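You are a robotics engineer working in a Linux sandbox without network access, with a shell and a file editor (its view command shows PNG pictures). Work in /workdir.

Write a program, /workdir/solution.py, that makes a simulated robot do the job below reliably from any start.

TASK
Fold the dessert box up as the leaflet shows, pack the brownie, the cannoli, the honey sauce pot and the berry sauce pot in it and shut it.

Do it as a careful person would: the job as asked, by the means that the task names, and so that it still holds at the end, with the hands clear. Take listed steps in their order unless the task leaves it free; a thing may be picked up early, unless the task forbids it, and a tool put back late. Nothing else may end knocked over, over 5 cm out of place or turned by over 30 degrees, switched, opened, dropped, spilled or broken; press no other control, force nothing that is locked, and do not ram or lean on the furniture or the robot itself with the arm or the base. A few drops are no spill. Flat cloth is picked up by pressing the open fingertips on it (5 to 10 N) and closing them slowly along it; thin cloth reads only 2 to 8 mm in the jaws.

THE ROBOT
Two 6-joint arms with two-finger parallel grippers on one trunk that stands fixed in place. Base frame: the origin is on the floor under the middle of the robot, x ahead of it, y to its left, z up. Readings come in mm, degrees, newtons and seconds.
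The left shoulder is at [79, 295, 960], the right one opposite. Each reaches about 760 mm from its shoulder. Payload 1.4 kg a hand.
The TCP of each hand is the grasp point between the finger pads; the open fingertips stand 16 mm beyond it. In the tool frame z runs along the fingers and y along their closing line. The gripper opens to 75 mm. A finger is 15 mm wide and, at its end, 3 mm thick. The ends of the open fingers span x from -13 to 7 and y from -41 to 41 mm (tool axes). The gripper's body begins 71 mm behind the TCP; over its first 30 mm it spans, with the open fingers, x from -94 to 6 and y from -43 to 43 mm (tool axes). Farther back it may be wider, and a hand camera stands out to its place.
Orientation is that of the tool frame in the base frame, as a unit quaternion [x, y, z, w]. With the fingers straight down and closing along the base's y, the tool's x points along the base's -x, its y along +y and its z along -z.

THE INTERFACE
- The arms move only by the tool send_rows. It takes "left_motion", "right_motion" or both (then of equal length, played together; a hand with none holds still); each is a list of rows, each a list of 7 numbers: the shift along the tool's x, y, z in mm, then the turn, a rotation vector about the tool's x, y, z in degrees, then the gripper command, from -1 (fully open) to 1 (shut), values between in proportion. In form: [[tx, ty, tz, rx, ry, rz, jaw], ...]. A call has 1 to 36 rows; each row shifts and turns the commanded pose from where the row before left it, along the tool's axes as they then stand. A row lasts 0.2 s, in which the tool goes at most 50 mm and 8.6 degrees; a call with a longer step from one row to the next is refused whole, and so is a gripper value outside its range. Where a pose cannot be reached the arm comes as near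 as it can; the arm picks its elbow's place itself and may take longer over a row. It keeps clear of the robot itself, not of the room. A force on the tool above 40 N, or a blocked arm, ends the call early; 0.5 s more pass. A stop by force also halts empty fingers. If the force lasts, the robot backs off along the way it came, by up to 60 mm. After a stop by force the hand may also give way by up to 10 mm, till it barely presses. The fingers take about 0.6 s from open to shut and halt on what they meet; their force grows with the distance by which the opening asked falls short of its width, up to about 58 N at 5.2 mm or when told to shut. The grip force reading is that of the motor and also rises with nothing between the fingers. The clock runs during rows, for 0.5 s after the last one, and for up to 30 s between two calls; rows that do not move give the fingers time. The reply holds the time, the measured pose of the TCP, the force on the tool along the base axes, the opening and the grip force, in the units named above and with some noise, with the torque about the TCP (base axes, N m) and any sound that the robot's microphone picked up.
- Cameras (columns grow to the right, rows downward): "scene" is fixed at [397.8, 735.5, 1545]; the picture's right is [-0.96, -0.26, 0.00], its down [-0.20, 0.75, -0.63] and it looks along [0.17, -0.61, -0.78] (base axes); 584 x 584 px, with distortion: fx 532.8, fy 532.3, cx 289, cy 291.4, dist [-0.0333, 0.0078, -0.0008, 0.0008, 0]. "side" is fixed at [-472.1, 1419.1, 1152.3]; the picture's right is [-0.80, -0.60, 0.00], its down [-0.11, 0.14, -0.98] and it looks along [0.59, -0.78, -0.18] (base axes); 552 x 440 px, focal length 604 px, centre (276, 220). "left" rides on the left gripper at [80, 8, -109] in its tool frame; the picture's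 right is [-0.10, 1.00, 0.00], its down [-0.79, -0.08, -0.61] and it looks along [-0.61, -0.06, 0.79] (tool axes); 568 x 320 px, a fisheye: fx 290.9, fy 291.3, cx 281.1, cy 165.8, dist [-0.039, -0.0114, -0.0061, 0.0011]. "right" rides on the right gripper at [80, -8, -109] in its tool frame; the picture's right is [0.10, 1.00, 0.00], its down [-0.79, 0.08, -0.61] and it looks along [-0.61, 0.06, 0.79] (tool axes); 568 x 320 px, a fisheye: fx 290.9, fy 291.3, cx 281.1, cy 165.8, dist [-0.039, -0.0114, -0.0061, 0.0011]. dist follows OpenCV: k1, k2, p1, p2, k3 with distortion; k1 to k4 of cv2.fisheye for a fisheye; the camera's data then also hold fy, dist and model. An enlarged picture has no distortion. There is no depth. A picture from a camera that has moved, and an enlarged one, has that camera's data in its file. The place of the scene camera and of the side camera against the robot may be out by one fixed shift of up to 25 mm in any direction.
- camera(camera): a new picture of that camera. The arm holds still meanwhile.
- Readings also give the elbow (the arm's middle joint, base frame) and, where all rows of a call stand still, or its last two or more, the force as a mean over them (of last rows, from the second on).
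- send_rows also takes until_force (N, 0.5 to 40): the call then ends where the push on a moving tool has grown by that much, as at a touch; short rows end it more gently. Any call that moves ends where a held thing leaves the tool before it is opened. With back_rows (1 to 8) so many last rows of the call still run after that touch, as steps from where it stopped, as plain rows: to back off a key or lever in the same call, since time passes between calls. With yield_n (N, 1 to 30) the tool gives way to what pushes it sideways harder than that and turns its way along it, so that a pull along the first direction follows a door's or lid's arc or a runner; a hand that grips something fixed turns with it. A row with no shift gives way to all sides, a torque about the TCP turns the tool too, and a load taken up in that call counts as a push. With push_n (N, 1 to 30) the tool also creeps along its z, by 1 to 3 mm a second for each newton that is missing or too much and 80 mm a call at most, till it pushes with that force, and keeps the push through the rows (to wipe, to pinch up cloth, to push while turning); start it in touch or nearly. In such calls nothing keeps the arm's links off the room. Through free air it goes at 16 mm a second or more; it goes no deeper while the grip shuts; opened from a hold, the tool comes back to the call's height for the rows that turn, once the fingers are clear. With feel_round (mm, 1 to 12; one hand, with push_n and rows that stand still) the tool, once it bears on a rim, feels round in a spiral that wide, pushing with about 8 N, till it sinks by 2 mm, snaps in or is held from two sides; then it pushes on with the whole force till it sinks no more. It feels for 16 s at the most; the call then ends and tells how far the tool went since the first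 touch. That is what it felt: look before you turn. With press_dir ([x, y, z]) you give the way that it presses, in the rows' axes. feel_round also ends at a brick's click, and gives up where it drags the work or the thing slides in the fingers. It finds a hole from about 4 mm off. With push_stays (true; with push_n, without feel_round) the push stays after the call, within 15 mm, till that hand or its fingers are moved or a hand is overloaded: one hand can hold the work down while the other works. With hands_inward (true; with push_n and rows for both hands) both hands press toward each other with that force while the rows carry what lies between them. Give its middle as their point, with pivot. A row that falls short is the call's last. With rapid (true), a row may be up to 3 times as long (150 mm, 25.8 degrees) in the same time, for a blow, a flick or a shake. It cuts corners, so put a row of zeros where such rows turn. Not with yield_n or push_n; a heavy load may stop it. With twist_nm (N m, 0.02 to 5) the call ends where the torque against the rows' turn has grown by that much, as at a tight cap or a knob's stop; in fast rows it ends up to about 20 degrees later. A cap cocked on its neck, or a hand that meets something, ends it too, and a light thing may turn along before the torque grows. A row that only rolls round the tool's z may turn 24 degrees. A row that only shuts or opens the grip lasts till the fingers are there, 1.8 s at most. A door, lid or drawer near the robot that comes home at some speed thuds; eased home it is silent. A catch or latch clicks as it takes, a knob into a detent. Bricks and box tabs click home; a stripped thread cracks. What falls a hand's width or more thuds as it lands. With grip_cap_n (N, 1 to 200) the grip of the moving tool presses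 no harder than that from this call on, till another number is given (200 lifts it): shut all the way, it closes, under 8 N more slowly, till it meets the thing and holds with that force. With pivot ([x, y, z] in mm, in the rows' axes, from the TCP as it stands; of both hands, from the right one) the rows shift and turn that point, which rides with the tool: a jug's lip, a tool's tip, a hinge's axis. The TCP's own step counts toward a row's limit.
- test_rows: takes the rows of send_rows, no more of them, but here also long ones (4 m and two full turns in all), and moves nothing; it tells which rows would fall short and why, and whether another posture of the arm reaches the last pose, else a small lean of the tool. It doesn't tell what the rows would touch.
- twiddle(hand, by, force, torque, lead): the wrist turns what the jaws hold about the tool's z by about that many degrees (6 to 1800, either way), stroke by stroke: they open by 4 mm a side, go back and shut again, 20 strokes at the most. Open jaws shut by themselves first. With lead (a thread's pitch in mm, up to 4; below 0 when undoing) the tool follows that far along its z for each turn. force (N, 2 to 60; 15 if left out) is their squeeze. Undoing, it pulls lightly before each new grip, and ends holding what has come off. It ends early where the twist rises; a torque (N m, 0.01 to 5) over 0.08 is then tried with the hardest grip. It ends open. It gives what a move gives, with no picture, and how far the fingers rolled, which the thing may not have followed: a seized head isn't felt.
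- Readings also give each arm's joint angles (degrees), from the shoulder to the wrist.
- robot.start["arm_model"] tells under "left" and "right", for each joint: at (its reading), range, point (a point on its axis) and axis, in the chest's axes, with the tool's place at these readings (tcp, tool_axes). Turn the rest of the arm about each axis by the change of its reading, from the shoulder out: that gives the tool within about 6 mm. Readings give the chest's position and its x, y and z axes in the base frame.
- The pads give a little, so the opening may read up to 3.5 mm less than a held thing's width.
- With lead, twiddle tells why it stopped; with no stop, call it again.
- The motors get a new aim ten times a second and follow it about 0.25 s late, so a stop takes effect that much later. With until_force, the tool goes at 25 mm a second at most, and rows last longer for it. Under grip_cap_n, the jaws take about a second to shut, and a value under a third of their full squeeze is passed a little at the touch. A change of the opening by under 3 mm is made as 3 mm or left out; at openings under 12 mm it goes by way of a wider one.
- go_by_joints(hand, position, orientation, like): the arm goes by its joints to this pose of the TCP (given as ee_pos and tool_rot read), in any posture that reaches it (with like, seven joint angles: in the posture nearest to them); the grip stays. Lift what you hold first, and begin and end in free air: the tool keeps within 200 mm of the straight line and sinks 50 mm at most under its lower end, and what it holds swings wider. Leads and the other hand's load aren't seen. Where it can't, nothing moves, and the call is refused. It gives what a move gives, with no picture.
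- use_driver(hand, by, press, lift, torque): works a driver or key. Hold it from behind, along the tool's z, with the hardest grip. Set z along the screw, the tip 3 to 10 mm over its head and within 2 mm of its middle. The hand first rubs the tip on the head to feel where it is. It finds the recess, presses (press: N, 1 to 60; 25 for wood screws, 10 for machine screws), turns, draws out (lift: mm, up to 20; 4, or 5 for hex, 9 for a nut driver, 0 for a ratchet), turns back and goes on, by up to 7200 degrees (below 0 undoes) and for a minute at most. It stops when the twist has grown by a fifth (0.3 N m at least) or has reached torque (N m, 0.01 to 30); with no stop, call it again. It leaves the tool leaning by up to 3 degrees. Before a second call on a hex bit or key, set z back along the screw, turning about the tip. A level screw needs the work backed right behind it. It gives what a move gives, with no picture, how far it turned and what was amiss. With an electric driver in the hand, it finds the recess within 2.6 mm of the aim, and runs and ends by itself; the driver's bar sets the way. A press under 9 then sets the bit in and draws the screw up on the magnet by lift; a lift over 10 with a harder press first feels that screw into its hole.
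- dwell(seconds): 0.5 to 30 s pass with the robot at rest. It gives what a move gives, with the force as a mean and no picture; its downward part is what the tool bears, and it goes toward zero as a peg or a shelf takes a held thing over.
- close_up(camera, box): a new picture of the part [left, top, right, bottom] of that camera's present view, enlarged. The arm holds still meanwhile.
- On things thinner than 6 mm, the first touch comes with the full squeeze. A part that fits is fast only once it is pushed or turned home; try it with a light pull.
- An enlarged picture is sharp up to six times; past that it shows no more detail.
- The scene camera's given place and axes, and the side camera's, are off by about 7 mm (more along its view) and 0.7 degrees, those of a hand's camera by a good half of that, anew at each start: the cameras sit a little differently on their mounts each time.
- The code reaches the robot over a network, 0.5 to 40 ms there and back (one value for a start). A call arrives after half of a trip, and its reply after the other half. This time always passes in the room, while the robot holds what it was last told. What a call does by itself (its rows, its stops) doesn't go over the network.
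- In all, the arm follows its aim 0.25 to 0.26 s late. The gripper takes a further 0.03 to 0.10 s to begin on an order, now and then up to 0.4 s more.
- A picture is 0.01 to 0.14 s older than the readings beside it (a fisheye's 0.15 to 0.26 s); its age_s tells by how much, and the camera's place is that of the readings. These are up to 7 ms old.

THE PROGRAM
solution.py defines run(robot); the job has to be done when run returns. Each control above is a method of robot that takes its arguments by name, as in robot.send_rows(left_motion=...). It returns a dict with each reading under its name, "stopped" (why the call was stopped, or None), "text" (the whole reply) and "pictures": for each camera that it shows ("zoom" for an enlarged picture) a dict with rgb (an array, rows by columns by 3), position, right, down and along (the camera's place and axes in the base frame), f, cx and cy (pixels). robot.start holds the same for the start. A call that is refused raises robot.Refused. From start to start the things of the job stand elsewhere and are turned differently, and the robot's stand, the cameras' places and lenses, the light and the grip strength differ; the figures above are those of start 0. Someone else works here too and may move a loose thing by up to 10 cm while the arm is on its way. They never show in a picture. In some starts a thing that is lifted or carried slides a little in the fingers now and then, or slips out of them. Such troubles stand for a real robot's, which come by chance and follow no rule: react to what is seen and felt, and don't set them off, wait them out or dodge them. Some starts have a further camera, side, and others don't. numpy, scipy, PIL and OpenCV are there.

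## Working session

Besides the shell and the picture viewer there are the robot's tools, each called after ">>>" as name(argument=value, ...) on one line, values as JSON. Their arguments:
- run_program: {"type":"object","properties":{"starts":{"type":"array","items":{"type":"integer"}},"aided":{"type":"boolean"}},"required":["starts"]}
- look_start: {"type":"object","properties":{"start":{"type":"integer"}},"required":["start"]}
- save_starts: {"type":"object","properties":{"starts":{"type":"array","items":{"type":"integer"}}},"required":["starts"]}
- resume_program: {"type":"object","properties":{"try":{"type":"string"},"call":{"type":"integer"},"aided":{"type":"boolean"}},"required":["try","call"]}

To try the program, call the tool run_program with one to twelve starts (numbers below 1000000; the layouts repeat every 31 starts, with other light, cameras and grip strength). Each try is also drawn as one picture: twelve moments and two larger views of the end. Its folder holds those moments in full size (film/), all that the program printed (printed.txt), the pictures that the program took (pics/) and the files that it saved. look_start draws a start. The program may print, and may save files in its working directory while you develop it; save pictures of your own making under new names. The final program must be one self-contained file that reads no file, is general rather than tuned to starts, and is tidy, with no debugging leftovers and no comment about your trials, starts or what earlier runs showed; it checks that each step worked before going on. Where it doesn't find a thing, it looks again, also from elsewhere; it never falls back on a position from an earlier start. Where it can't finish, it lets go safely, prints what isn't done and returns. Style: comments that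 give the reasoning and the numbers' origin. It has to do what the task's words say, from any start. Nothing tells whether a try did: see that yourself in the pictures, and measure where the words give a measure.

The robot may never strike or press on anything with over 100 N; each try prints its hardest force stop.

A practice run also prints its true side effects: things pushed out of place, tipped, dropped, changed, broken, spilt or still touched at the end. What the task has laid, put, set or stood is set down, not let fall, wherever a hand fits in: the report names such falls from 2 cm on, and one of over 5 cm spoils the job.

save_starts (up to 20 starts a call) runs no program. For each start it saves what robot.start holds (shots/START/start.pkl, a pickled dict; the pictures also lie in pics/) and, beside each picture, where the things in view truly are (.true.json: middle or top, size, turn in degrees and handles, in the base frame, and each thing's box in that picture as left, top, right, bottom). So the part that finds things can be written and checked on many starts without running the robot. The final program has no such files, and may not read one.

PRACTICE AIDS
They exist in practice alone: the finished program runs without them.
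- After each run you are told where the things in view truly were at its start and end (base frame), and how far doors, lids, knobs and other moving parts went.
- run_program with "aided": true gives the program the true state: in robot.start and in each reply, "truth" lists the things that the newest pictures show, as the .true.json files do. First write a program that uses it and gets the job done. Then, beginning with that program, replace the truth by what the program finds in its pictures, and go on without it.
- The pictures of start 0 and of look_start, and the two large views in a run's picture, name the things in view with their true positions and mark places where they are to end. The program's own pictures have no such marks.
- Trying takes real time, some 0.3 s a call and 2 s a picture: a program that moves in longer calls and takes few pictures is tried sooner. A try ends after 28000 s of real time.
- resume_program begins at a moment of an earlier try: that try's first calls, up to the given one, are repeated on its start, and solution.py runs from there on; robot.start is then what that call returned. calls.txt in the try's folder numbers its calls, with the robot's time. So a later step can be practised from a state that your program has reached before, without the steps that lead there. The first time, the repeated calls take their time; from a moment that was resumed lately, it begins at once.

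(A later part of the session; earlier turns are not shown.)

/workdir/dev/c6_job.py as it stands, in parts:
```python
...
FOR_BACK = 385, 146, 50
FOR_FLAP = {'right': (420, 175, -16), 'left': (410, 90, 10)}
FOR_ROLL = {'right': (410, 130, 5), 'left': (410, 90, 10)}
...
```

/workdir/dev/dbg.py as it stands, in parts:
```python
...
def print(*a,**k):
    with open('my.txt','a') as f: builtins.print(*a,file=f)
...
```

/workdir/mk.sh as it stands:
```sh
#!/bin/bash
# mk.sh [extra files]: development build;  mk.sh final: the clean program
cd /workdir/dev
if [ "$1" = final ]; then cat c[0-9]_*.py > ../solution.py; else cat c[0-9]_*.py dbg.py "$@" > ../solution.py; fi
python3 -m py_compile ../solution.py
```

```bash
cd /workdir; sed -i "s/FOR_FLAP = {'right': (420, 175, -16)/FOR_FLAP = {'right': (420, 215, -4)/" dev/c6_job.py; ./mk.sh; mkdir -p dev/ck_old; mv dev/ck/* dev/ck_old/; cp dev/ck_old/21_0_* dev/ck_old/14_0_* /tmp/ ; python3 - <<'E'
import json,os
for s in range(31):
    p='/workdir/shots/%d/pics'%s; f=[x for x in os.listdir(p)]
    j=json.load(open(p+'/'+[x for x in f if 'scene' in x and x.endswith('.json') and 'true' not in x][0]))
    print(s,'side' if any('side' in x for x in f) else '-',[round(v) for v in j['position']],end=' | ')
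E
```

```text
0 side [398, 736, 1545] | 1 side [-380, -783, 1995] | 2 side [-47, 1464, 1783] | 3 side [1142, 554, 1732] | 4 side [57, 670, 1583] | 5 side [-258, 610, 1753] | 6 side [992, 121, 1632] | 7 side [201, 766, 1934] | 8 side [149, 998, 1660] | 9 side [-11, 711, 1396] | 10 side [939, 332, 1549] | 11 side [315, 718, 1521] | 12 side [244, 451, 1650] | 13 side [305, 691, 1557] | 14 side [47, 386, 1635] | 15 side [-512, 1006, 1860] | 16 side [-202, 693, 2281] | 17 side [278, 481, 1682] | 18 side [612, 798, 1865] | 19 side [130, -593, 1667] | 20 side [-57, 672, 1883] | 21 side [76, 636, 1969] | 22 side [397, 855, 1485] | 23 side [251, 1029, 1622] | 24 side [127, 1016, 1644] | 25 side [-320, 752, 2167] | 26 side [364, 797, 1508] | 27 side [310, 636, 1575] | 28 side [335, 660, 1624] | 29 side [127, 887, 1774] | 30 side [-1, 1032, 1607] | 
```

>>> run_program(starts=[21,6,1,14,24,19,0,3,9,12,17,28], aided=true)

```text
start 21: the program ran to its end; ended at 845 s after 431 calls; force stops 0; side effects: none; picture: runs/068_start21/film.png
truly, at the start (base frame, mm): dessert box middle [386.0, 152.0, 741.0], turned -87.0 degrees; brownie middle [471.0, -182.0, 762.0], turned -103.0 degrees; dessert box inside top [390.0, 152.0, 743.0], turned -87.0 degrees; cannoli middle [546.0, -178.0, 763.0], turned -91.0 degrees; honey sauce pot middle [399.0, -141.0, 762.0], turned -95.0 degrees; berry sauce pot middle [329.0, -190.0, 762.0], turned -95.0 degrees; dessert box front wall middle [290.0, 147.0, 741.0], turned to 0.0 degrees (shut 90.0, open 0.0); dessert box right front ear middle [297.0, 19.0, 741.0], turned to -0.0 degrees (shut 90.0, open 0.0); dessert box right outer wall middle [392.0, 16.0, 741.0], turned to 0.0 degrees (shut 90.0, open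 0.0); dessert box left front ear middle [284.0, 276.0, 741.0], turned to -0.0 degrees (shut 90.0, open 0.0); dessert box left outer wall middle [379.0, 288.0, 741.0], turned to 0.0 degrees (shut 90.0, open 0.0); dessert box right wall top middle [394.0, -20.0, 741.0], turned to 0.0 degrees (shut 90.0, open 0.0); dessert box back wall middle [482.0, 157.0, 741.0], turned to -0.0 degrees (shut 90.0, open 0.0); dessert box left wall top middle [378.0, 324.0, 741.0], turned to 0.0 degrees (shut 90.0, open 0.0); dessert box right inner wall middle [396.0, -55.0, 741.0], turned to 0.0 degrees (shut 90.0, open 0.0); dessert box right back ear middle [487.0, 28.0, 741.0], turned to 0.0 degrees (shut 90.0, open 0.0)
truly, at the end (base frame, mm): dessert box middle [443.0, 144.0, 741.0], turned -82.0 degrees; brownie middle [471.0, -182.0, 762.0], turned -103.0 degrees; dessert box inside top [447.0, 144.0, 743.0], turned -82.0 degrees; cannoli middle [546.0, -179.0, 763.0], turned -91.0 degrees; honey sauce pot middle [399.0, -141.0, 762.0], turned -95.0 degrees; berry sauce pot middle [329.0, -191.0, 762.0], turned -95.0 degrees; dessert box left front ear middle [361.0, 262.0, 773.0], turned to -1.0 degrees (shut 90.0, open 0.0); dessert box left inner wall middle [414.0, 349.0, 742.0], turned to 0.3 degrees (shut 90.0, open 0.0); dessert box left wall top middle [419.0, 314.0, 742.0], turned to 0.4 degrees (shut 90.0, open 0.0); dessert box left lid wing middle [494.0, 269.0, 870.0], turned to 0.9 degrees (shut 90.0, open 0.0); dessert box left outer wall middle [424.0, 279.0, 741.0], turned to -0.0 degrees (shut 90.0, open 0.0); dessert box left back ear middle [511.0, 275.0, 772.0], turned to -45.4 degrees (shut 90.0, open 0.0); dessert box tuck flap middle [486.0, 150.0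, 942.0], turned to 70.1 degrees (shut 90.0, open 0.0); dessert box front wall middle [380.0, 135.0, 774.0], turned to 90.0 degrees (shut 90.0, open 0.0); dessert board middle [437.0, -169.0, 746.0], turned -95.0 degrees; dessert box lid middle [511.0, 154.0, 869.0], turned to -0.2 degrees (shut 90.0, open 0.0)
truly, parts that move: dessert box front wall turns from 90 (shut) to 0 (open) degrees: 0 at the start, 0 to 116.2 on the way, 90 at the end; dessert box right front ear turns from 90 (shut) to 0 (open) degrees: -0 at the start, -0 to 139.7 on the way, 89.6 at the end; dessert box right outer wall turns from 90 (shut) to 0 (open) degrees: 0 at the start, -0.8 to 90.4 on the way, 89.6 at the end; dessert box left front ear turns from 90 (shut) to 0 (open) degrees: -0 at the start, -3.3 to -0 on the way, -1 at the end; dessert box left outer wall turns from 90 (shut) to 0 (open) degrees: 0 at the start, 0 to 2.3 on the way, -0 at the end; dessert box right wall top turns from 90 (shut) to 0 (open) degrees: 0 at the start, -0.4 to 81.6 on the way, 80.1 at the end; dessert box back wall turns from 90 (shut) to 0 (open) degrees: -0 at the start, -0.1 to 161.7 on the way, 88.3 at the end; dessert box left wall top turns from 90 (shut) to 0 (open) degrees: 0 at the start, -0.1 to 0.5 on the way, 0.4 at the end

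start 6: the program ran to its end; ended at 886 s after 453 calls; force stops 0; side effects: none; picture: runs/068_start6/film.png
truly, at the start (base frame, mm): dessert box middle [380.0, 289.0, 741.0], turned -110.0 degrees; brownie middle [468.0, -105.0, 762.0], turned -90.0 degrees; dessert box inside top [383.0, 287.0, 743.0], turned -110.0 degrees; cannoli middle [541.0, -85.0, 763.0], turned -78.0 degrees; honey sauce pot middle [389.0, -82.0, 762.0], turned -82.0 degrees; berry sauce pot middle [333.0, -145.0, 762.0], turned -82.0 degrees; dessert box right outer wall middle [332.0, 161.0, 741.0], turned to 0.0 degrees (shut 90.0, open 0.0); dessert box right wall top middle [320.0, 127.0, 741.0], turned to 0.0 degrees (shut 90.0, open 0.0); dessert box right inner wall middle [308.0, 94.0, 741.0], turned to 0.0 degrees (shut 90.0, open 0.0); dessert box right front ear middle [246.0, 201.0, 741.0], turned to -0.0 degrees (shut 90.0, open 0.0); dessert box right back ear middle [424.0, 135.0, 741.0], turned to 0.0 degrees (shut 90.0, open 0.0); dessert box front wall middle [289.0, 322.0, 741.0], turned to 0.0 degrees (shut 90.0, open 0.0); dessert box back wall middle [470.0, 255.0, 741.0], turned to -0.0 degrees (shut 90.0, open 0.0); dessert box right lid wing middle [520.0, 113.0, 741.0], turned to 0.0 degrees (shut 90.0, open 0.0); dessert box lid middle [559.0, 222.0, 741.0], turned to -0.0 degrees (shut 90.0, open 0.0); dessert board middle [432.0, -101.0, 746.0], turned -82.0 degrees
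truly, at the end (base frame, mm): dessert box middle [404.0, 197.0, 741.0], turned -89.0 degrees; brownie middle [468.0, -105.0, 762.0], turned -90.0 degrees; dessert box inside top [408.0, 197.0, 743.0], turned -89.0 degrees; cannoli middle [521.0, -108.0, 763.0], turned -80.0 degrees; honey sauce pot middle [389.0, -82.0, 762.0], turned -82.0 degrees; berry sauce pot middle [333.0, -145.0, 762.0], turned -82.0 degrees; dessert box left front ear middle [337.0, 324.0, 773.0], turned to -0.0 degrees (shut 90.0, open 0.0); dessert box left lid wing middle [469.0, 314.0, 870.0], turned to 0.9 degrees (shut 90.0, open 0.0); dessert box left inner wall middle [400.0, 404.0, 742.0], turned to -0.0 degrees (shut 90.0, open 0.0); dessert box left wall top middle [401.0, 368.0, 742.0], turned to 0.2 degrees (shut 90.0, open 0.0); dessert box left outer wall middle [402.0, 332.0, 742.0], turned to 0.0 degrees (shut 90.0, open 0.0); dessert box tuck flap middle [447.0, 197.0, 943.0], turned to 66.8 degrees (shut 90.0, open 0.0); dessert box left back ear middle [487.0, 318.0, 772.0], turned to -46.4 degrees (shut 90.0, open 0.0); dessert box front wall middle [340.0, 195.0, 774.0], turned to 89.3 degrees (shut 90.0, open 0.0); dessert box lid middle [472.0, 198.0, 869.0], turned to -0.1 degrees (shut 90.0, open 0.0); dessert box back wall middle [469.0, 198.0, 774.0], turned to 88.6 degrees (shut 90.0, open 0.0)
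truly, parts that move: dessert box right outer wall turns from 90 (shut) to 0 (open) degrees: 0 at the start, -2.3 to 90.4 on the way, 89.6 at the end; dessert box right wall top turns from 90 (shut) to 0 (open) degrees: 0 at the start, -0.3 to 92.8 on the way, 91.1 at the end; dessert box right inner wall turns from 90 (shut) to 0 (open) degrees: 0 at the start, 0 to 115 on the way, 88.3 at the end; dessert box right front ear turns from 90 (shut) to 0 (open) degrees: -0 at the start, -0 to 153.9 on the way, 89.6 at the end; dessert box right back ear turns from 90 (shut) to 0 (open) degrees: 0 at the start, -77.2 to 156.8 on the way, 89.6 at the end; dessert box front wall turns from 90 (shut) to 0 (open) degrees: 0 at the start, 0 to 92.1 on the way, 89.3 at the end; dessert box back wall turns from 90 (shut) to 0 (open) degrees: -0 at the start, -0.1 to 161.8 on the way, 88.6 at the end; dessert box right lid wing turns from 90 (shut) to 0 (open) degrees: 0 at the start, 0 to 0.2 on the way, -0 at the end

start 1: the program ran to its end; ended at 937 s after 491 calls; force stops 0; side effects: none; picture: runs/068_start1/film.png
truly, at the start (base frame, mm): dessert box middle [357.0, 297.0, 741.0], turned -77.0 degrees; brownie middle [434.0, -118.0, 762.0], turned -102.0 degrees; dessert box inside top [361.0, 297.0, 743.0], turned -77.0 degrees; cannoli middle [510.0, -113.0, 763.0], turned -90.0 degrees; honey sauce pot middle [361.0, -78.0, 762.0], turned -94.0 degrees; berry sauce pot middle [293.0, -129.0, 762.0], turned -94.0 degrees; dessert board middle [400.0, -106.0, 746.0], turned -94.0 degrees; dessert box right outer wall middle [387.0, 164.0, 741.0], turned to 0.0 degrees (shut 90.0, open 0.0); dessert box right front ear middle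 [293.0, 150.0, 741.0], turned to -0.0 degrees (shut 90.0, open 0.0); dessert box front wall middle [263.0, 275.0, 741.0], turned to 0.0 degrees (shut 90.0, open 0.0); dessert box right wall top middle [395.0, 129.0, 741.0], turned to 0.0 degrees (shut 90.0, open 0.0); dessert box right inner wall middle [403.0, 94.0, 741.0], turned to 0.0 degrees (shut 90.0, open 0.0); dessert box right back ear middle [478.0, 192.0, 741.0], turned to 0.0 degrees (shut 90.0, open 0.0); dessert box back wall middle [452.0, 318.0, 741.0], turned to -0.0 degrees (shut 90.0, open 0.0); dessert box left front ear middle [236.0, 401.0, 741.0], turned to -0.0 degrees (shut 90.0, open 0.0); dessert box left outer wall middle [327.0, 429.0, 741.0], turned to 0.0 degrees (shut 90.0, open 0.0)
truly, at the end (base frame, mm): dessert box middle [448.0, 180.0, 741.0], turned -93.0 degrees; brownie middle [434.0, -118.0, 762.0], turned -102.0 degrees; dessert box inside top [452.0, 180.0, 743.0], turned -93.0 degrees; cannoli middle [510.0, -113.0, 763.0], turned -90.0 degrees; honey sauce pot middle [361.0, -78.0, 762.0], turned -94.0 degrees; berry sauce pot middle [293.0, -129.0, 762.0], turned -94.0 degrees; dessert box left front ear middle [391.0, 312.0, 773.0], turned to -0.0 degrees (shut 90.0, open 0.0); dessert box left inner wall middle [459.0, 387.0, 742.0], turned to 0.0 degrees (shut 90.0, open 0.0); dessert box left wall top middle [457.0, 352.0, 742.0], turned to 0.1 degrees (shut 90.0, open 0.0); dessert box left lid wing middle [523.0, 293.0, 870.0], turned to -1.2 degrees (shut 90.0, open 0.0); dessert box left outer wall middle [455.0, 316.0, 742.0], turned to 0.0 degrees (shut 90.0, open 0.0); dessert box front wall middle [384.0, 184.0, 774.0], turned to 89.7 degrees (shut 90.0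, open 0.0); dessert box tuck flap middle [492.0, 178.0, 944.0], turned to 66.5 degrees (shut 90.0, open 0.0); dessert box left back ear middle [539.0, 296.0, 772.0], turned to -44.1 degrees (shut 90.0, open 0.0); dessert box lid middle [516.0, 176.0, 869.0], turned to -0.5 degrees (shut 90.0, open 0.0); dessert box back wall middle [513.0, 177.0, 774.0], turned to 88.5 degrees (shut 90.0, open 0.0)
truly, parts that move: dessert box right outer wall turns from 90 (shut) to 0 (open) degrees: 0 at the start, -0.4 to 90.7 on the way, 89.6 at the end; dessert box right front ear turns from 90 (shut) to 0 (open) degrees: -0 at the start, -0 to 167.6 on the way, 89.6 at the end; dessert box front wall turns from 90 (shut) to 0 (open) degrees: 0 at the start, 0 to 115.7 on the way, 89.7 at the end; dessert box right wall top turns from 90 (shut) to 0 (open) degrees: 0 at the start, -0.4 to 93.6 on the way, 91.8 at the end; dessert box right inner wall turns from 90 (shut) to 0 (open) degrees: 0 at the start, -0.1 to 117.4 on the way, 87.6 at the end; dessert box right back ear turns from 90 (shut) to 0 (open) degrees: 0 at the start, -77.8 to 162.9 on the way, 89.6 at the end; dessert box back wall turns from 90 (shut) to 0 (open) degrees: -0 at the start, -0.1 to 162 on the way, 88.5 at the end; dessert box left front ear turns from 90 (shut) to 0 (open) degrees: -0 at the start, -0 to -0 on the way, -0 at the end

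start 14: the program ran to its end; ended at 828 s after 390 calls; force stops 0; side effects: none; picture: runs/068_start14/film.png
truly, at the start (base frame, mm): dessert box middle [472.0, 198.0, 741.0], turned -87.0 degrees; brownie middle [507.0, -161.0, 762.0], turned 66.0 degrees; dessert box inside top [476.0, 198.0, 743.0], turned -87.0 degrees; cannoli middle [432.0, -151.0, 763.0], turned 78.0 degrees; honey sauce pot middle [570.0, -215.0, 762.0], turned 74.0 degrees; berry sauce pot middle [647.0, -180.0, 762.0], turned 74.0 degrees; dessert box right front ear middle [383.0, 65.0, 741.0], turned to -0.0 degrees (shut 90.0, open 0.0); dessert box front wall middle [376.0, 194.0, 741.0], turned to 0.0 degrees (shut 90.0, open 0.0); dessert box right outer wall middle [479.0, 62.0, 741.0], turned to 0.0 degrees (shut 90.0, open 0.0); dessert box right wall top middle [480.0, 27.0, 741.0], turned to 0.0 degrees (shut 90.0, open 0.0); dessert box right inner wall middle [482.0, -9.0, 741.0], turned to 0.0 degrees (shut 90.0, open 0.0); dessert box left front ear middle [370.0, 322.0, 741.0], turned to -0.0 degrees (shut 90.0, open 0.0); dessert box right back ear middle [573.0, 74.0, 741.0], turned to 0.0 degrees (shut 90.0, open 0.0); dessert box back wall middle [568.0, 203.0, 741.0], turned to -0.0 degrees (shut 90.0, open 0.0); dessert box left outer wall middle [465.0, 334.0, 741.0], turned to 0.0 degrees (shut 90.0, open 0.0); dessert box left wall top middle [463.0, 370.0, 741.0], turned to 0.0 degrees (shut 90.0, open 0.0)
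truly, at the end (base frame, mm): dessert box middle [427.0, 203.0, 741.0], turned -100.0 degrees; brownie middle [507.0, -161.0, 762.0], turned 66.0 degrees; dessert box inside top [431.0, 202.0, 743.0], turned -100.0 degrees; cannoli middle [432.0, -151.0, 763.0], turned 78.0 degrees; honey sauce pot middle [570.0, -215.0, 762.0], turned 74.0 degrees; berry sauce pot middle [647.0, -180.0, 762.0], turned 74.0 degrees; dessert box left front ear middle [370.0, 343.0, 769.0], turned to -1.0 degrees (shut 90.0, open 0.0); dessert box left inner wall middle [462.0, 407.0, 743.0], turned to 0.3 degrees (shut 90.0, open 0.0); dessert box left wall top middle [456.0, 372.0, 742.0], turned to 1.0 degrees (shut 90.0, open 0.0); dessert box left lid wing middle [519.0, 305.0, 870.0], turned to 0.1 degrees (shut 90.0, open 0.0); dessert box left outer wall middle [450.0, 337.0, 742.0], turned to 0.5 degrees (shut 90.0, open 0.0); dessert box front wall middle [348.0, 216.0, 770.0], turned to 61.3 degrees (shut 90.0, open 0.0); dessert box tuck flap middle [477.0, 194.0, 942.0], turned to 70.3 degrees (shut 90.0, open 0.0); dessert box left back ear middle [532.0, 307.0, 771.0], turned to -43.7 degrees (shut 90.0, open 0.0); dessert box lid middle [499.0, 191.0, 869.0], turned to 0.3 degrees (shut 90.0, open 0.0); dessert box back wall middle [492.0, 192.0, 774.0], turned to 85.6 degrees (shut 90.0, open 0.0)
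truly, parts that move: dessert box right front ear turns from 90 (shut) to 0 (open) degrees: -0 at the start, -0 to -0 on the way, 0 at the end; dessert box front wall turns from 90 (shut) to 0 (open) degrees: 0 at the start, -2.3 to 117.7 on the way, 61.3 at the end; dessert box right outer wall turns from 90 (shut) to 0 (open) degrees: 0 at the start, -0.1 to 0.5 on the way, 0 at the end; dessert box right wall top turns from 90 (shut) to 0 (open) degrees: 0 at the start, -0.2 to 0.1 on the way, 0 at the end; dessert box right inner wall turns from 90 (shut) to 0 (open) degrees: 0 at the start, 0 to 0.2 on the way, 0 at the end; dessert box left front ear turns from 90 (shut) to 0 (open) degrees: -0 at the start, -3.5 to 0.7 on the way, -1 at the end; dessert box right back ear turns from 90 (shut) to 0 (open) degrees: 0 at the start, -85.2 to 0.2 on the way, -47.1 at the end; dessert box back wall turns from 90 (shut) to 0 (open) degrees: -0 at the start, -0.2 to 162.4 on the way, 85.6 at the end

start 24: the program ran to its end; ended at 737 s after 392 calls; force stops 1, the hardest at 40 N; side effects: none; picture: runs/068_start24/film.png
truly, at the start (base frame, mm): dessert box middle [316.0, 212.0, 741.0], turned -112.0 degrees; brownie middle [421.0, -176.0, 762.0], turned -99.0 degrees; dessert box inside top [319.0, 211.0, 743.0], turned -112.0 degrees; cannoli middle [496.0, -167.0, 763.0], turned -87.0 degrees; honey sauce pot middle [347.0, -140.0, 762.0], turned -91.0 degrees; berry sauce pot middle [281.0, -194.0, 762.0], turned -91.0 degrees; dessert box right outer wall middle [265.0, 86.0, 741.0], turned to 0.0 degrees (shut 90.0, open 0.0); dessert box right wall top middle [252.0, 52.0, 741.0], turned to 0.0 degrees (shut 90.0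, open 0.0); dessert box right inner wall middle [239.0, 20.0, 741.0], turned to 0.0 degrees (shut 90.0, open 0.0); dessert box right front ear middle [180.0, 128.0, 741.0], turned to -0.0 degrees (shut 90.0, open 0.0); dessert box right back ear middle [357.0, 57.0, 741.0], turned to 0.0 degrees (shut 90.0, open 0.0); dessert box front wall middle [226.0, 248.0, 741.0], turned to 0.0 degrees (shut 90.0, open 0.0); dessert box back wall middle [405.0, 177.0, 741.0], turned to -0.0 degrees (shut 90.0, open 0.0); dessert box right lid wing middle [452.0, 33.0, 741.0], turned to 0.0 degrees (shut 90.0, open 0.0); dessert box lid middle [494.0, 142.0, 741.0], turned to -0.0 degrees (shut 90.0, open 0.0); dessert box left outer wall middle [366.0, 339.0, 741.0], turned to 0.0 degrees (shut 90.0, open 0.0)
truly, at the end (base frame, mm): dessert box middle [405.0, 250.0, 741.0], turned -104.0 degrees; brownie middle [421.0, -176.0, 762.0], turned -99.0 degrees; dessert box inside top [409.0, 249.0, 743.0], turned -104.0 degrees; cannoli middle [496.0, -167.0, 763.0], turned -87.0 degrees; honey sauce pot middle [347.0, -140.0, 762.0], turned -91.0 degrees; berry sauce pot middle [281.0, -194.0, 762.0], turned -91.0 degrees; dessert box left front ear middle [360.0, 394.0, 769.0], turned to 1.3 degrees (shut 90.0, open 0.0); dessert box front wall middle [328.0, 269.0, 770.0], turned to 61.7 degrees (shut 90.0, open 0.0); dessert box tuck flap middle [442.0, 241.0, 943.0], turned to 67.0 degrees (shut 90.0, open 0.0); dessert box left lid wing middle [495.0, 347.0, 870.0], turned to 0.8 degrees (shut 90.0, open 0.0); dessert box left outer wall middle [438.0, 382.0, 742.0], turned to 0.7 degrees (shut 90.0, open 0.0); dessert box left wall top middle [447.0, 417.0, 742.0],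 turned to 0.1 degrees (shut 90.0, open 0.0); dessert box left inner wall middle [455.0, 451.0, 743.0], turned to 0.1 degrees (shut 90.0, open 0.0); dessert box lid middle [468.0, 234.0, 869.0], turned to -0.3 degrees (shut 90.0, open 0.0); dessert box left back ear middle [513.0, 350.0, 773.0], turned to -35.6 degrees (shut 90.0, open 0.0); dessert box right front ear middle [329.0, 165.0, 783.0], turned to 88.4 degrees (shut 90.0, open 0.0)
truly, parts that move: dessert box right outer wall turns from 90 (shut) to 0 (open) degrees: 0 at the start, -0.3 to 90.5 on the way, 12.2 at the end; dessert box right wall top turns from 90 (shut) to 0 (open) degrees: 0 at the start, -2.7 to 94.2 on the way, 23.2 at the end; dessert box right inner wall turns from 90 (shut) to 0 (open) degrees: 0 at the start, -0.1 to 123.2 on the way, 72.6 at the end; dessert box right front ear turns from 90 (shut) to 0 (open) degrees: -0 at the start, -0 to 150.3 on the way, 88.4 at the end; dessert box right back ear turns from 90 (shut) to 0 (open) degrees: 0 at the start, -81.4 to 169.4 on the way, 78.1 at the end; dessert box front wall turns from 90 (shut) to 0 (open) degrees: 0 at the start, 0 to 112.2 on the way, 61.7 at the end; dessert box back wall turns from 90 (shut) to 0 (open) degrees: -0 at the start, -0.2 to 162.4 on the way, 89.9 at the end; dessert box right lid wing turns from 90 (shut) to 0 (open) degrees: 0 at the start, 0 to 0.9 on the way, 0.3 at the end

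start 19: the program ran to its end; ended at 669 s after 335 calls; force stops 1, the hardest at 40 N; side effects: none; picture: runs/068_start19/film.png
truly, at the start (base frame, mm): dessert box middle [414.0, 41.0, 741.0], turned -97.0 degrees; brownie middle [485.0, -306.0, 762.0], turned -39.0 degrees; dessert box inside top [418.0, 41.0, 743.0], turned -97.0 degrees; cannoli middle [516.0, -237.0, 763.0], turned -27.0 degrees; honey sauce pot middle [416.0, -352.0, 762.0], turned -31.0 degrees; berry sauce pot middle [429.0, -436.0, 762.0], turned -31.0 degrees; dessert box front wall middle [319.0, 53.0, 741.0], turned to 0.0 degrees (shut 90.0, open 0.0); dessert box right front ear middle [304.0, -75.0, 741.0], turned to -0.0 degrees (shut 90.0, open 0.0); dessert box left front ear middle [335.0, 181.0, 741.0], turned to -0.0 degrees (shut 90.0, open 0.0); dessert box right outer wall middle [398.0, -94.0, 741.0], turned to 0.0 degrees (shut 90.0, open 0.0); dessert box right wall top middle [394.0, -129.0, 741.0], turned to 0.0 degrees (shut 90.0, open 0.0); dessert box left outer wall middle [431.0, 176.0, 741.0], turned to 0.0 degrees (shut 90.0, open 0.0); dessert box right inner wall middle [389.0, -164.0, 741.0], turned to 0.0 degrees (shut 90.0, open 0.0); dessert box back wall middle [510.0, 30.0, 741.0], turned to -0.0 degrees (shut 90.0, open 0.0); dessert box left wall top middle [435.0, 212.0, 741.0], turned to 0.0 degrees (shut 90.0, open 0.0); dessert box right back ear middle [493.0, -98.0, 741.0], turned to 0.0 degrees (shut 90.0, open 0.0)
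truly, at the end (base frame, mm): dessert box middle [434.0, 203.0, 741.0], turned -97.0 degrees; brownie middle [485.0, -306.0, 762.0], turned -39.0 degrees; dessert box inside top [438.0, 202.0, 743.0], turned -97.0 degrees; cannoli middle [516.0, -237.0, 763.0], turned -27.0 degrees; honey sauce pot middle [416.0, -352.0, 762.0], turned -31.0 degrees; berry sauce pot middle [429.0, -436.0, 762.0], turned -31.0 degrees; dessert box left front ear middle [371.0, 340.0, 769.0], turned to -1.4 degrees (shut 90.0, open 0.0); dessert box left inner wall middle [459.0, 408.0, 742.0], turned to 0.1 degrees (shut 90.0, open 0.0); dessert box left wall top middle [455.0, 373.0, 742.0], turned to 0.2 degrees (shut 90.0, open 0.0); dessert box left lid wing middle [523.0, 309.0, 870.0], turned to 0.9 degrees (shut 90.0, open 0.0); dessert box left outer wall middle [451.0, 338.0, 742.0], turned to 0.4 degrees (shut 90.0, open 0.0); dessert box front wall middle [355.0, 212.0, 770.0], turned to 61.7 degrees (shut 90.0, open 0.0); dessert board middle [458.0, -331.0, 746.0], turned -31.0 degrees; dessert box tuck flap middle [488.0, 196.0, 944.0], turned to 67.6 degrees (shut 90.0, open 0.0); dessert box left back ear middle [534.0, 312.0, 771.0], turned to -43.2 degrees (shut 90.0, open 0.0); dessert box lid middle [509.0, 193.0, 868.0], turned to 0.2 degrees (shut 90.0, open 0.0)
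truly, parts that move: dessert box front wall turns from 90 (shut) to 0 (open) degrees: 0 at the start, 0 to 118.2 on the way, 61.7 at the end; dessert box right front ear turns from 90 (shut) to 0 (open) degrees: -0 at the start, -0.3 to -0 on the way, -0.2 at the end; dessert box left front ear turns from 90 (shut) to 0 (open) degrees: -0 at the start, -2.8 to -0 on the way, -1.4 at the end; dessert box right outer wall turns from 90 (shut) to 0 (open) degrees: 0 at the start, -1.8 to 0.3 on the way, 0 at the end; dessert box right wall top turns from 90 (shut) to 0 (open) degrees: 0 at the start, -0.3 to 1 on the way, 0.1 at the end; dessert box left outer wall turns from 90 (shut) to 0 (open) degrees: 0 at the start, 0 to 2.1 on the way, 0.4 at the end; dessert box right inner wall turns from 90 (shut) to 0 (open) degrees: 0 at the start, -0.1 to 1.3 on the way, 0.1 at the end; dessert box back wall turns from 90 (shut) to 0 (open) degrees: -0 at the start, -0.1 to 162.3 on the way, 84.8 at the end

start 0: the program ran to its end; ended at 1339 s after 757 calls; force stops 2, the hardest at 42 N; side effects: none; picture: runs/068_start0/film.png
truly, at the start (base frame, mm): dessert box middle [483.0, 254.0, 741.0], turned -81.0 degrees; brownie middle [569.0, -122.0, 762.0], turned -110.0 degrees; dessert box inside top [487.0, 254.0, 743.0], turned -81.0 degrees; cannoli middle [645.0, -127.0, 763.0], turned -98.0 degrees; honey sauce pot middle [503.0, -72.0, 762.0], turned -102.0 degrees; berry sauce pot middle [428.0, -113.0, 762.0], turned -102.0 degrees; dessert box front wall middle [388.0, 238.0, 741.0], turned to 0.0 degrees (shut 90.0, open 0.0); dessert box right front ear middle [410.0, 111.0, 741.0], turned to -0.0 degrees (shut 90.0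, open 0.0); dessert box left front ear middle [369.0, 365.0, 741.0], turned to -0.0 degrees (shut 90.0, open 0.0); dessert box right outer wall middle [505.0, 120.0, 741.0], turned to 0.0 degrees (shut 90.0, open 0.0); dessert box left outer wall middle [461.0, 388.0, 741.0], turned to 0.0 degrees (shut 90.0, open 0.0); dessert box right wall top middle [511.0, 84.0, 741.0], turned to 0.0 degrees (shut 90.0, open 0.0); dessert box back wall middle [579.0, 269.0, 741.0], turned to -0.0 degrees (shut 90.0, open 0.0); dessert box left wall top middle [456.0, 423.0, 741.0], turned to 0.0 degrees (shut 90.0, open 0.0); dessert box right inner wall middle [517.0, 49.0, 741.0], turned to 0.0 degrees (shut 90.0, open 0.0); dessert box right back ear middle [598.0, 142.0, 741.0], turned to 0.0 degrees (shut 90.0, open 0.0)
truly, at the end (base frame, mm): dessert box middle [426.0, 164.0, 741.0], turned -121.0 degrees; brownie middle [468.0, 197.0, 753.0], turned -114.0 degrees; dessert box inside top [429.0, 162.0, 743.0], turned -121.0 degrees; cannoli middle [438.0, 119.0, 754.0], turned -114.0 degrees; honey sauce pot middle [416.0, 216.0, 753.0], turned -157.0 degrees; berry sauce pot middle [384.0, 147.0, 753.0], turned -157.0 degrees; dessert box left front ear middle [446.0, 268.0, 773.0], turned to 89.6 degrees (shut 90.0, open 0.0); dessert box front wall middle [370.0, 197.0, 774.0], turned to 89.4 degrees (shut 90.0, open 0.0); dessert box left wall top middle [477.0, 250.0, 806.0], turned to 94.6 degrees (shut 90.0, open 0.0); dessert box tuck flap middle [373.0, 195.0, 773.0], turned to 88.1 degrees (shut 90.0, open 0.0); dessert box left outer wall middle [478.0, 253.0, 774.0], turned to 89.6 degrees (shut 90.0, open 0.0); dessert box left lid wing middle [470.0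, 239.0, 780.0], turned to 102.3 degrees (shut 90.0, open 0.0); dessert box left inner wall middle [475.0, 247.0, 774.0], turned to 84.8 degrees (shut 90.0, open 0.0); dessert box lid middle [426.0, 164.0, 804.0], turned to 91.5 degrees (shut 90.0, open 0.0); dessert box left back ear middle [507.0, 233.0, 772.0], turned to 89.6 degrees (shut 90.0, open 0.0); dessert box right front ear middle [344.0, 96.0, 773.0], turned to 89.6 degrees (shut 90.0, open 0.0)
truly, parts that move: dessert box front wall turns from 90 (shut) to 0 (open) degrees: 0 at the start, 0 to 97 on the way, 89.4 at the end; dessert box right front ear turns from 90 (shut) to 0 (open) degrees: -0 at the start, -0 to 153.3 on the way, 89.6 at the end; dessert box left front ear turns from 90 (shut) to 0 (open) degrees: -0 at the start, -0 to 167 on the way, 89.6 at the end; dessert box right outer wall turns from 90 (shut) to 0 (open) degrees: 0 at the start, -4.5 to 90.5 on the way, 89.6 at the end; dessert box left outer wall turns from 90 (shut) to 0 (open) degrees: 0 at the start, 0 to 90.6 on the way, 89.6 at the end; dessert box right wall top turns from 90 (shut) to 0 (open) degrees: 0 at the start, -0.3 to 93.2 on the way, 87.1 at the end; dessert box back wall turns from 90 (shut) to 0 (open) degrees: -0 at the start, -0.3 to 161.8 on the way, 90.6 at the end; dessert box left wall top turns from 90 (shut) to 0 (open) degrees: 0 at the start, -0.1 to 96.3 on the way, 94.6 at the end

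start 3: the program ran to its end; ended at 733 s after 358 calls; force stops 2, the hardest at 40 N; side effects: none; picture: runs/068_start3/film.png
truly, at the start (base frame, mm): dessert box middle [330.0, 202.0, 741.0], turned -60.0 degrees; brownie middle [364.0, -189.0, 762.0], turned 47.0 degrees; dessert box inside top [333.0, 204.0, 743.0], turned -60.0 degrees; cannoli middle [297.0, -154.0, 763.0], turned 59.0 degrees; honey sauce pot middle [405.0, -261.0, 762.0], turned 55.0 degrees; berry sauce pot middle [490.0, -253.0, 762.0], turned 55.0 degrees; dessert board middle [386.0, -217.0, 746.0], turned 55.0 degrees; dessert box right front ear middle [311.0, 43.0, 741.0], turned to -0.0 degrees (shut 90.0, open 0.0); dessert box right outer wall middle [397.0, 84.0, 741.0], turned to 0.0 degrees (shut 90.0, open 0.0); dessert box front wall middle [246.0, 154.0, 741.0], turned to 0.0 degrees (shut 90.0, open 0.0); dessert box right wall top middle [415.0, 53.0, 741.0], turned to 0.0 degrees (shut 90.0, open 0.0); dessert box right inner wall middle [433.0, 22.0, 741.0], turned to 0.0 degrees (shut 90.0, open 0.0); dessert box right back ear middle [476.0, 138.0, 741.0], turned to 0.0 degrees (shut 90.0, open 0.0); dessert box back wall middle [414.0, 250.0, 741.0], turned to -0.0 degrees (shut 90.0, open 0.0); dessert box left front ear middle [183.0, 266.0, 741.0], turned to -0.0 degrees (shut 90.0, open 0.0); dessert box left outer wall middle [262.0, 320.0, 741.0], turned to 0.0 degrees (shut 90.0, open 0.0)
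truly, at the end (base frame, mm): dessert box middle [406.0, 227.0, 741.0], turned -90.0 degrees; brownie middle [364.0, -189.0, 762.0], turned 47.0 degrees; dessert box inside top [410.0, 227.0, 743.0], turned -90.0 degrees; cannoli middle [297.0, -154.0, 763.0], turned 59.0 degrees; honey sauce pot middle [405.0, -261.0, 762.0], turned 55.0 degrees; berry sauce pot middle [490.0, -253.0, 762.0], turned 55.0 degrees; dessert box left front ear middle [327.0, 355.0, 770.0], turned to -0.2 degrees (shut 90.0, open 0.0); dessert box left lid wing middle [480.0, 344.0, 870.0], turned to 0.1 degrees (shut 90.0, open 0.0); dessert box left inner wall middle [405.0, 434.0, 743.0], turned to -0.0 degrees (shut 90.0, open 0.0); dessert box left wall top middle [405.0, 399.0, 742.0], turned to -0.0 degrees (shut 90.0, open 0.0); dessert box left outer wall middle [405.0, 363.0, 742.0], turned to 0.6 degrees (shut 90.0, open 0.0); dessert box front wall middle [328.0, 226.0, 771.0], turned to 64.1 degrees (shut 90.0, open 0.0); dessert box tuck flap middle [461.0, 227.0, 945.0], turned to 65.7 degrees (shut 90.0, open 0.0); dessert box left back ear middle [491.0, 348.0, 771.0], turned to -43.0 degrees (shut 90.0, open 0.0); dessert box lid middle [481.0, 227.0, 869.0], turned to -0.6 degrees (shut 90.0, open 0.0); dessert board middle [386.0, -217.0, 746.0], turned 55.0 degrees
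truly, parts that move: dessert box right front ear turns from 90 (shut) to 0 (open) degrees: -0 at the start, -0 to 0.9 on the way, 0.7 at the end; dessert box right outer wall turns from 90 (shut) to 0 (open) degrees: 0 at the start, -0.1 to 1.2 on the way, -0 at the end; dessert box front wall turns from 90 (shut) to 0 (open) degrees: 0 at the start, 0 to 115 on the way, 64.1 at the end; dessert box right wall top turns from 90 (shut) to 0 (open) degrees: 0 at the start, -0.2 to 0.2 on the way, 0.1 at the end; dessert box right inner wall turns from 90 (shut) to 0 (open) degrees: 0 at the start, -0.1 to 0.2 on the way, 0.1 at the end; dessert box right back ear turns from 90 (shut) to 0 (open) degrees: 0 at the start, -78.8 to 1.2 on the way, -45.1 at the end; dessert box back wall turns from 90 (shut) to 0 (open) degrees: -0 at the start, -0.1 to 162.5 on the way, 85.4 at the end; dessert box left front ear turns from 90 (shut) to 0 (open) degrees: -0 at the start, -2.2 to -0 on the way, -0.2 at the end

start 9: the program ran to its end; ended at 774 s after 398 calls; force stops 0; side effects: none; picture: runs/068_start9/film.png
truly, at the start (base frame, mm): dessert box middle [338.0, 219.0, 741.0], turned -64.0 degrees; brownie middle [399.0, -148.0, 762.0], turned 27.0 degrees; dessert box inside top [341.0, 221.0, 743.0], turned -64.0 degrees; cannoli middle [348.0, -93.0, 763.0], turned 39.0 degrees; honey sauce pot middle [414.0, -229.0, 762.0], turned 35.0 degrees; berry sauce pot middle [497.0, -250.0, 762.0], turned 35.0 degrees; dessert board middle [411.0, -182.0, 746.0], turned 35.0 degrees; dessert box front wall middle [251.0, 176.0, 741.0], turned to 0.0 degrees (shut 90.0, open 0.0); dessert box right front ear middle [310.0, 61.0, 741.0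], turned to -0.0 degrees (shut 90.0, open 0.0); dessert box right outer wall middle [398.0, 97.0, 741.0], turned to 0.0 degrees (shut 90.0, open 0.0); dessert box right wall top middle [414.0, 65.0, 741.0], turned to 0.0 degrees (shut 90.0, open 0.0); dessert box right inner wall middle [430.0, 33.0, 741.0], turned to 0.0 degrees (shut 90.0, open 0.0); dessert box back wall middle [424.0, 262.0, 741.0], turned to -0.0 degrees (shut 90.0, open 0.0); dessert box right back ear middle [480.0, 146.0, 741.0], turned to 0.0 degrees (shut 90.0, open 0.0); dessert box left front ear middle [195.0, 292.0, 741.0], turned to -0.0 degrees (shut 90.0, open 0.0); dessert box left outer wall middle [277.0, 340.0, 741.0], turned to 0.0 degrees (shut 90.0, open 0.0)
truly, at the end (base frame, mm): dessert box middle [416.0, 135.0, 741.0], turned -81.0 degrees; brownie middle [399.0, -148.0, 762.0], turned 27.0 degrees; dessert box inside top [420.0, 136.0, 743.0], turned -81.0 degrees; cannoli middle [347.0, -93.0, 763.0], turned 39.0 degrees; honey sauce pot middle [414.0, -229.0, 762.0], turned 35.0 degrees; berry sauce pot middle [497.0, -250.0, 762.0], turned 35.0 degrees; dessert box left inner wall middle [384.0, 340.0, 742.0], turned to -0.0 degrees (shut 90.0, open 0.0); dessert box left front ear middle [333.0, 253.0, 773.0], turned to 0.1 degrees (shut 90.0, open 0.0); dessert box left lid wing middle [465.0, 261.0, 870.0], turned to 0.2 degrees (shut 90.0, open 0.0); dessert box left wall top middle [389.0, 305.0, 742.0], turned to 1.1 degrees (shut 90.0, open 0.0); dessert box left outer wall middle [395.0, 270.0, 742.0], turned to 0.0 degrees (shut 90.0, open 0.0); dessert box left back ear middle [481.0, 268.0, 772.0], turned to -43.6 degrees (shut 90.0, open 0.0); dessert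 box tuck flap middle [458.0, 142.0, 942.0], turned to 70.7 degrees (shut 90.0, open 0.0); dessert board middle [411.0, -182.0, 746.0], turned 35.0 degrees; dessert box lid middle [483.0, 146.0, 869.0], turned to -0.5 degrees (shut 90.0, open 0.0); dessert box front wall middle [352.0, 126.0, 774.0], turned to 89.9 degrees (shut 90.0, open 0.0)
truly, parts that move: dessert box front wall turns from 90 (shut) to 0 (open) degrees: 0 at the start, 0 to 112.3 on the way, 89.9 at the end; dessert box right front ear turns from 90 (shut) to 0 (open) degrees: -0 at the start, -0 to 172 on the way, 89.6 at the end; dessert box right outer wall turns from 90 (shut) to 0 (open) degrees: 0 at the start, -0.7 to 90.5 on the way, 89.6 at the end; dessert box right wall top turns from 90 (shut) to 0 (open) degrees: 0 at the start, -0.4 to 92.8 on the way, 91.4 at the end; dessert box right inner wall turns from 90 (shut) to 0 (open) degrees: 0 at the start, 0 to 112.3 on the way, 88 at the end; dessert box back wall turns from 90 (shut) to 0 (open) degrees: -0 at the start, -0.1 to 160.5 on the way, 88.5 at the end; dessert box right back ear turns from 90 (shut) to 0 (open) degrees: 0 at the start, -73 to 156.8 on the way, 89.6 at the end; dessert box left front ear turns from 90 (shut) to 0 (open) degrees: -0 at the start, -0 to 0.9 on the way, 0.1 at the end

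start 12: the program ran to its end; ended at 677 s after 316 calls; force stops 0; side effects: none; picture: runs/068_start12/film.png
truly, at the start (base frame, mm): dessert box middle [453.0, 117.0, 741.0], turned -57.0 degrees; brownie middle [492.0, -315.0, 762.0], turned 176.0 degrees; dessert box inside top [456.0, 119.0, 743.0], turned -57.0 degrees; cannoli middle [507.0, -389.0, 763.0], turned -172.0 degrees; honey sauce pot middle [521.0, -238.0, 762.0], turned -176.0 degrees; berry sauce pot middle [462.0, -177.0, 762.0], turned -176.0 degrees; dessert box front wall middle [373.0, 64.0, 741.0], turned to 0.0 degrees (shut 90.0, open 0.0); dessert box left front ear middle [302.0, 172.0, 741.0], turned to -0.0 degrees (shut 90.0, open 0.0); dessert box right front ear middle [444.0, -43.0, 741.0], turned to -0.0 degrees (shut 90.0, open 0.0); dessert box left outer wall middle [378.0, 230.0, 741.0], turned to 0.0 degrees (shut 90.0, open 0.0); dessert box left wall top middle [358.0, 260.0, 741.0], turned to 0.0 degrees (shut 90.0, open 0.0); dessert box left inner wall middle [339.0, 290.0, 741.0], turned to 0.0 degrees (shut 90.0, open 0.0); dessert box right outer wall middle [528.0, 4.0, 741.0], turned to 0.0 degrees (shut 90.0, open 0.0); dessert box right wall top middle [548.0, -26.0, 741.0], turned to 0.0 degrees (shut 90.0, open 0.0); dessert box back wall middle [533.0, 170.0, 741.0], turned to -0.0 degrees (shut 90.0, open 0.0); dessert box left back ear middle [461.0, 277.0, 741.0], turned to 0.0 degrees (shut 90.0, open 0.0)
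truly, at the end (base frame, mm): dessert box middle [430.0, 217.0, 741.0], turned -95.0 degrees; brownie middle [492.0, -315.0, 762.0], turned 176.0 degrees; dessert box inside top [434.0, 216.0, 743.0], turned -95.0 degrees; cannoli middle [507.0, -389.0, 763.0], turned -172.0 degrees; honey sauce pot middle [521.0, -238.0, 762.0], turned -176.0 degrees; berry sauce pot middle [462.0, -177.0, 762.0], turned -176.0 degrees; dessert box left front ear middle [363.0, 352.0, 769.0], turned to 1.2 degrees (shut 90.0, open 0.0); dessert box left inner wall middle [449.0, 423.0, 742.0], turned to -0.0 degrees (shut 90.0, open 0.0); dessert box left wall top middle [446.0, 388.0, 742.0], turned to 0.1 degrees (shut 90.0, open 0.0); dessert box left lid wing middle [516.0, 326.0, 870.0], turned to 0.9 degrees (shut 90.0, open 0.0); dessert box left outer wall middle [443.0, 352.0, 742.0], turned to 0.3 degrees (shut 90.0, open 0.0); dessert box front wall middle [350.0, 224.0, 769.0], turned to 59.2 degrees (shut 90.0, open 0.0); dessert box tuck flap middle [485.0, 212.0, 942.0], turned to 72.2 degrees (shut 90.0, open 0.0); dessert box left back ear middle [528.0, 329.0, 771.0], turned to -43.9 degrees (shut 90.0, open 0.0); dessert box lid middle [506.0, 210.0, 868.0], turned to 0.0 degrees (shut 90.0, open 0.0); dessert board middle [499.0, -280.0, 746.0], turned -176.0 degrees
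truly, parts that move: dessert box front wall turns from 90 (shut) to 0 (open) degrees: 0 at the start, 0 to 111.3 on the way, 59.2 at the end; dessert box left front ear turns from 90 (shut) to 0 (open) degrees: -0 at the start, -2.7 to 1.7 on the way, 1.2 at the end; dessert box right front ear turns from 90 (shut) to 0 (open) degrees: -0 at the start, -0 to -0 on the way, -0 at the end; dessert box left outer wall turns from 90 (shut) to 0 (open) degrees: 0 at the start, 0 to 2.2 on the way, 0.3 at the end; dessert box left wall top turns from 90 (shut) to 0 (open) degrees: 0 at the start, -0.1 to 0.2 on the way, 0.1 at the end; dessert box left inner wall turns from 90 (shut) to 0 (open) degrees: 0 at the start, -0.1 to 0 on the way, -0 at the end; dessert box right outer wall turns from 90 (shut) to 0 (open) degrees: 0 at the start, -0.4 to 1 on the way, -0 at the end; dessert box right wall top turns from 90 (shut) to 0 (open) degrees: 0 at the start, -0.3 to 0.2 on the way, 0.1 at the end

start 17: the program ran to its end; ended at 402 s after 186 calls; force stops 0; side effects: dessert box flap is still touched; picture: runs/068_start17/film.png
truly, at the start (base frame, mm): dessert box middle [479.0, 187.0, 741.0], turned -79.0 degrees; brownie middle [575.0, -166.0, 762.0], turned -98.0 degrees; dessert box inside top [482.0, 188.0, 743.0], turned -79.0 degrees; cannoli middle [650.0, -156.0, 763.0], turned -86.0 degrees; honey sauce pot middle [500.0, -130.0, 762.0], turned -90.0 degrees; berry sauce pot middle [435.0, -185.0, 762.0], turned -90.0 degrees; dessert box front wall middle [384.0, 168.0, 741.0], turned to 0.0 degrees (shut 90.0, open 0.0); dessert box right front ear middle [410.0, 42.0, 741.0], turned to -0.0 degrees (shut 90.0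, open 0.0); dessert box left front ear middle [360.0, 295.0, 741.0], turned to -0.0 degrees (shut 90.0, open 0.0); dessert box right outer wall middle [505.0, 54.0, 741.0], turned to 0.0 degrees (shut 90.0, open 0.0); dessert box right wall top middle [512.0, 19.0, 741.0], turned to 0.0 degrees (shut 90.0, open 0.0); dessert box right inner wall middle [519.0, -16.0, 741.0], turned to 0.0 degrees (shut 90.0, open 0.0); dessert box left outer wall middle [452.0, 321.0, 741.0], turned to 0.0 degrees (shut 90.0, open 0.0); dessert box left wall top middle [445.0, 356.0, 741.0], turned to 0.0 degrees (shut 90.0, open 0.0); dessert box back wall middle [573.0, 206.0, 741.0], turned to -0.0 degrees (shut 90.0, open 0.0); dessert box right back ear middle [597.0, 79.0, 741.0], turned to 0.0 degrees (shut 90.0, open 0.0)
truly, at the end (base frame, mm): dessert box middle [353.0, 229.0, 813.0], turned 19.0 degrees; brownie middle [575.0, -167.0, 762.0], turned -99.0 degrees; dessert box inside top [352.0, 233.0, 814.0], turned 19.0 degrees; cannoli middle [650.0, -158.0, 763.0], turned -87.0 degrees; honey sauce pot middle [500.0, -131.0, 762.0], turned -91.0 degrees; berry sauce pot middle [434.0, -185.0, 762.0], turned -91.0 degrees; dessert box tuck flap middle [328.0, 446.0, 943.0], turned to 51.8 degrees (shut 90.0, open 0.0); dessert box lid middle [323.0, 392.0, 880.0], turned to -0.0 degrees (shut 90.0, open 0.0); dessert box left lid wing middle [219.0, 358.0, 920.0], turned to 0.7 degrees (shut 90.0, open 0.0); dessert box back wall middle [328.0, 315.0, 825.0], turned to 44.1 degrees (shut 90.0, open 0.0); dessert box right lid wing middle [426.0, 428.0, 841.0], turned to 0.2 degrees (shut 90.0, open 0.0); dessert box left back ear middle [214.0, 275.0, 868.0], turned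 to 0.5 degrees (shut 90.0, open 0.0); dessert box right back ear middle [443.0, 352.0, 781.0], turned to 0.8 degrees (shut 90.0, open 0.0); dessert box left outer wall middle [232.0, 188.0, 859.0], turned to 0.0 degrees (shut 90.0, open 0.0); dessert box left wall top middle [200.0, 177.0, 871.0], turned to -0.2 degrees (shut 90.0, open 0.0); dessert box left inner wall middle [168.0, 166.0, 883.0], turned to -0.2 degrees (shut 90.0, open 0.0)
truly, parts that move: dessert box front wall turns from 90 (shut) to 0 (open) degrees: 0 at the start, 0 to 112.6 on the way, 59.9 at the end; dessert box right front ear turns from 90 (shut) to 0 (open) degrees: -0 at the start, -0 to 1.8 on the way, 1.3 at the end; dessert box left front ear turns from 90 (shut) to 0 (open) degrees: -0 at the start, -0 to -0 on the way, 0 at the end; dessert box right outer wall turns from 90 (shut) to 0 (open) degrees: 0 at the start, -0.9 to 0.7 on the way, 0.5 at the end; dessert box right wall top turns from 90 (shut) to 0 (open) degrees: 0 at the start, -0.2 to 0.5 on the way, -0.2 at the end; dessert box right inner wall turns from 90 (shut) to 0 (open) degrees: 0 at the start, 0 to 0.8 on the way, 0.2 at the end; dessert box left outer wall turns from 90 (shut) to 0 (open) degrees: 0 at the start, 0 to 0.7 on the way, 0 at the end; dessert box left wall top turns from 90 (shut) to 0 (open) degrees: 0 at the start, -0.2 to 0 on the way, -0.2 at the end

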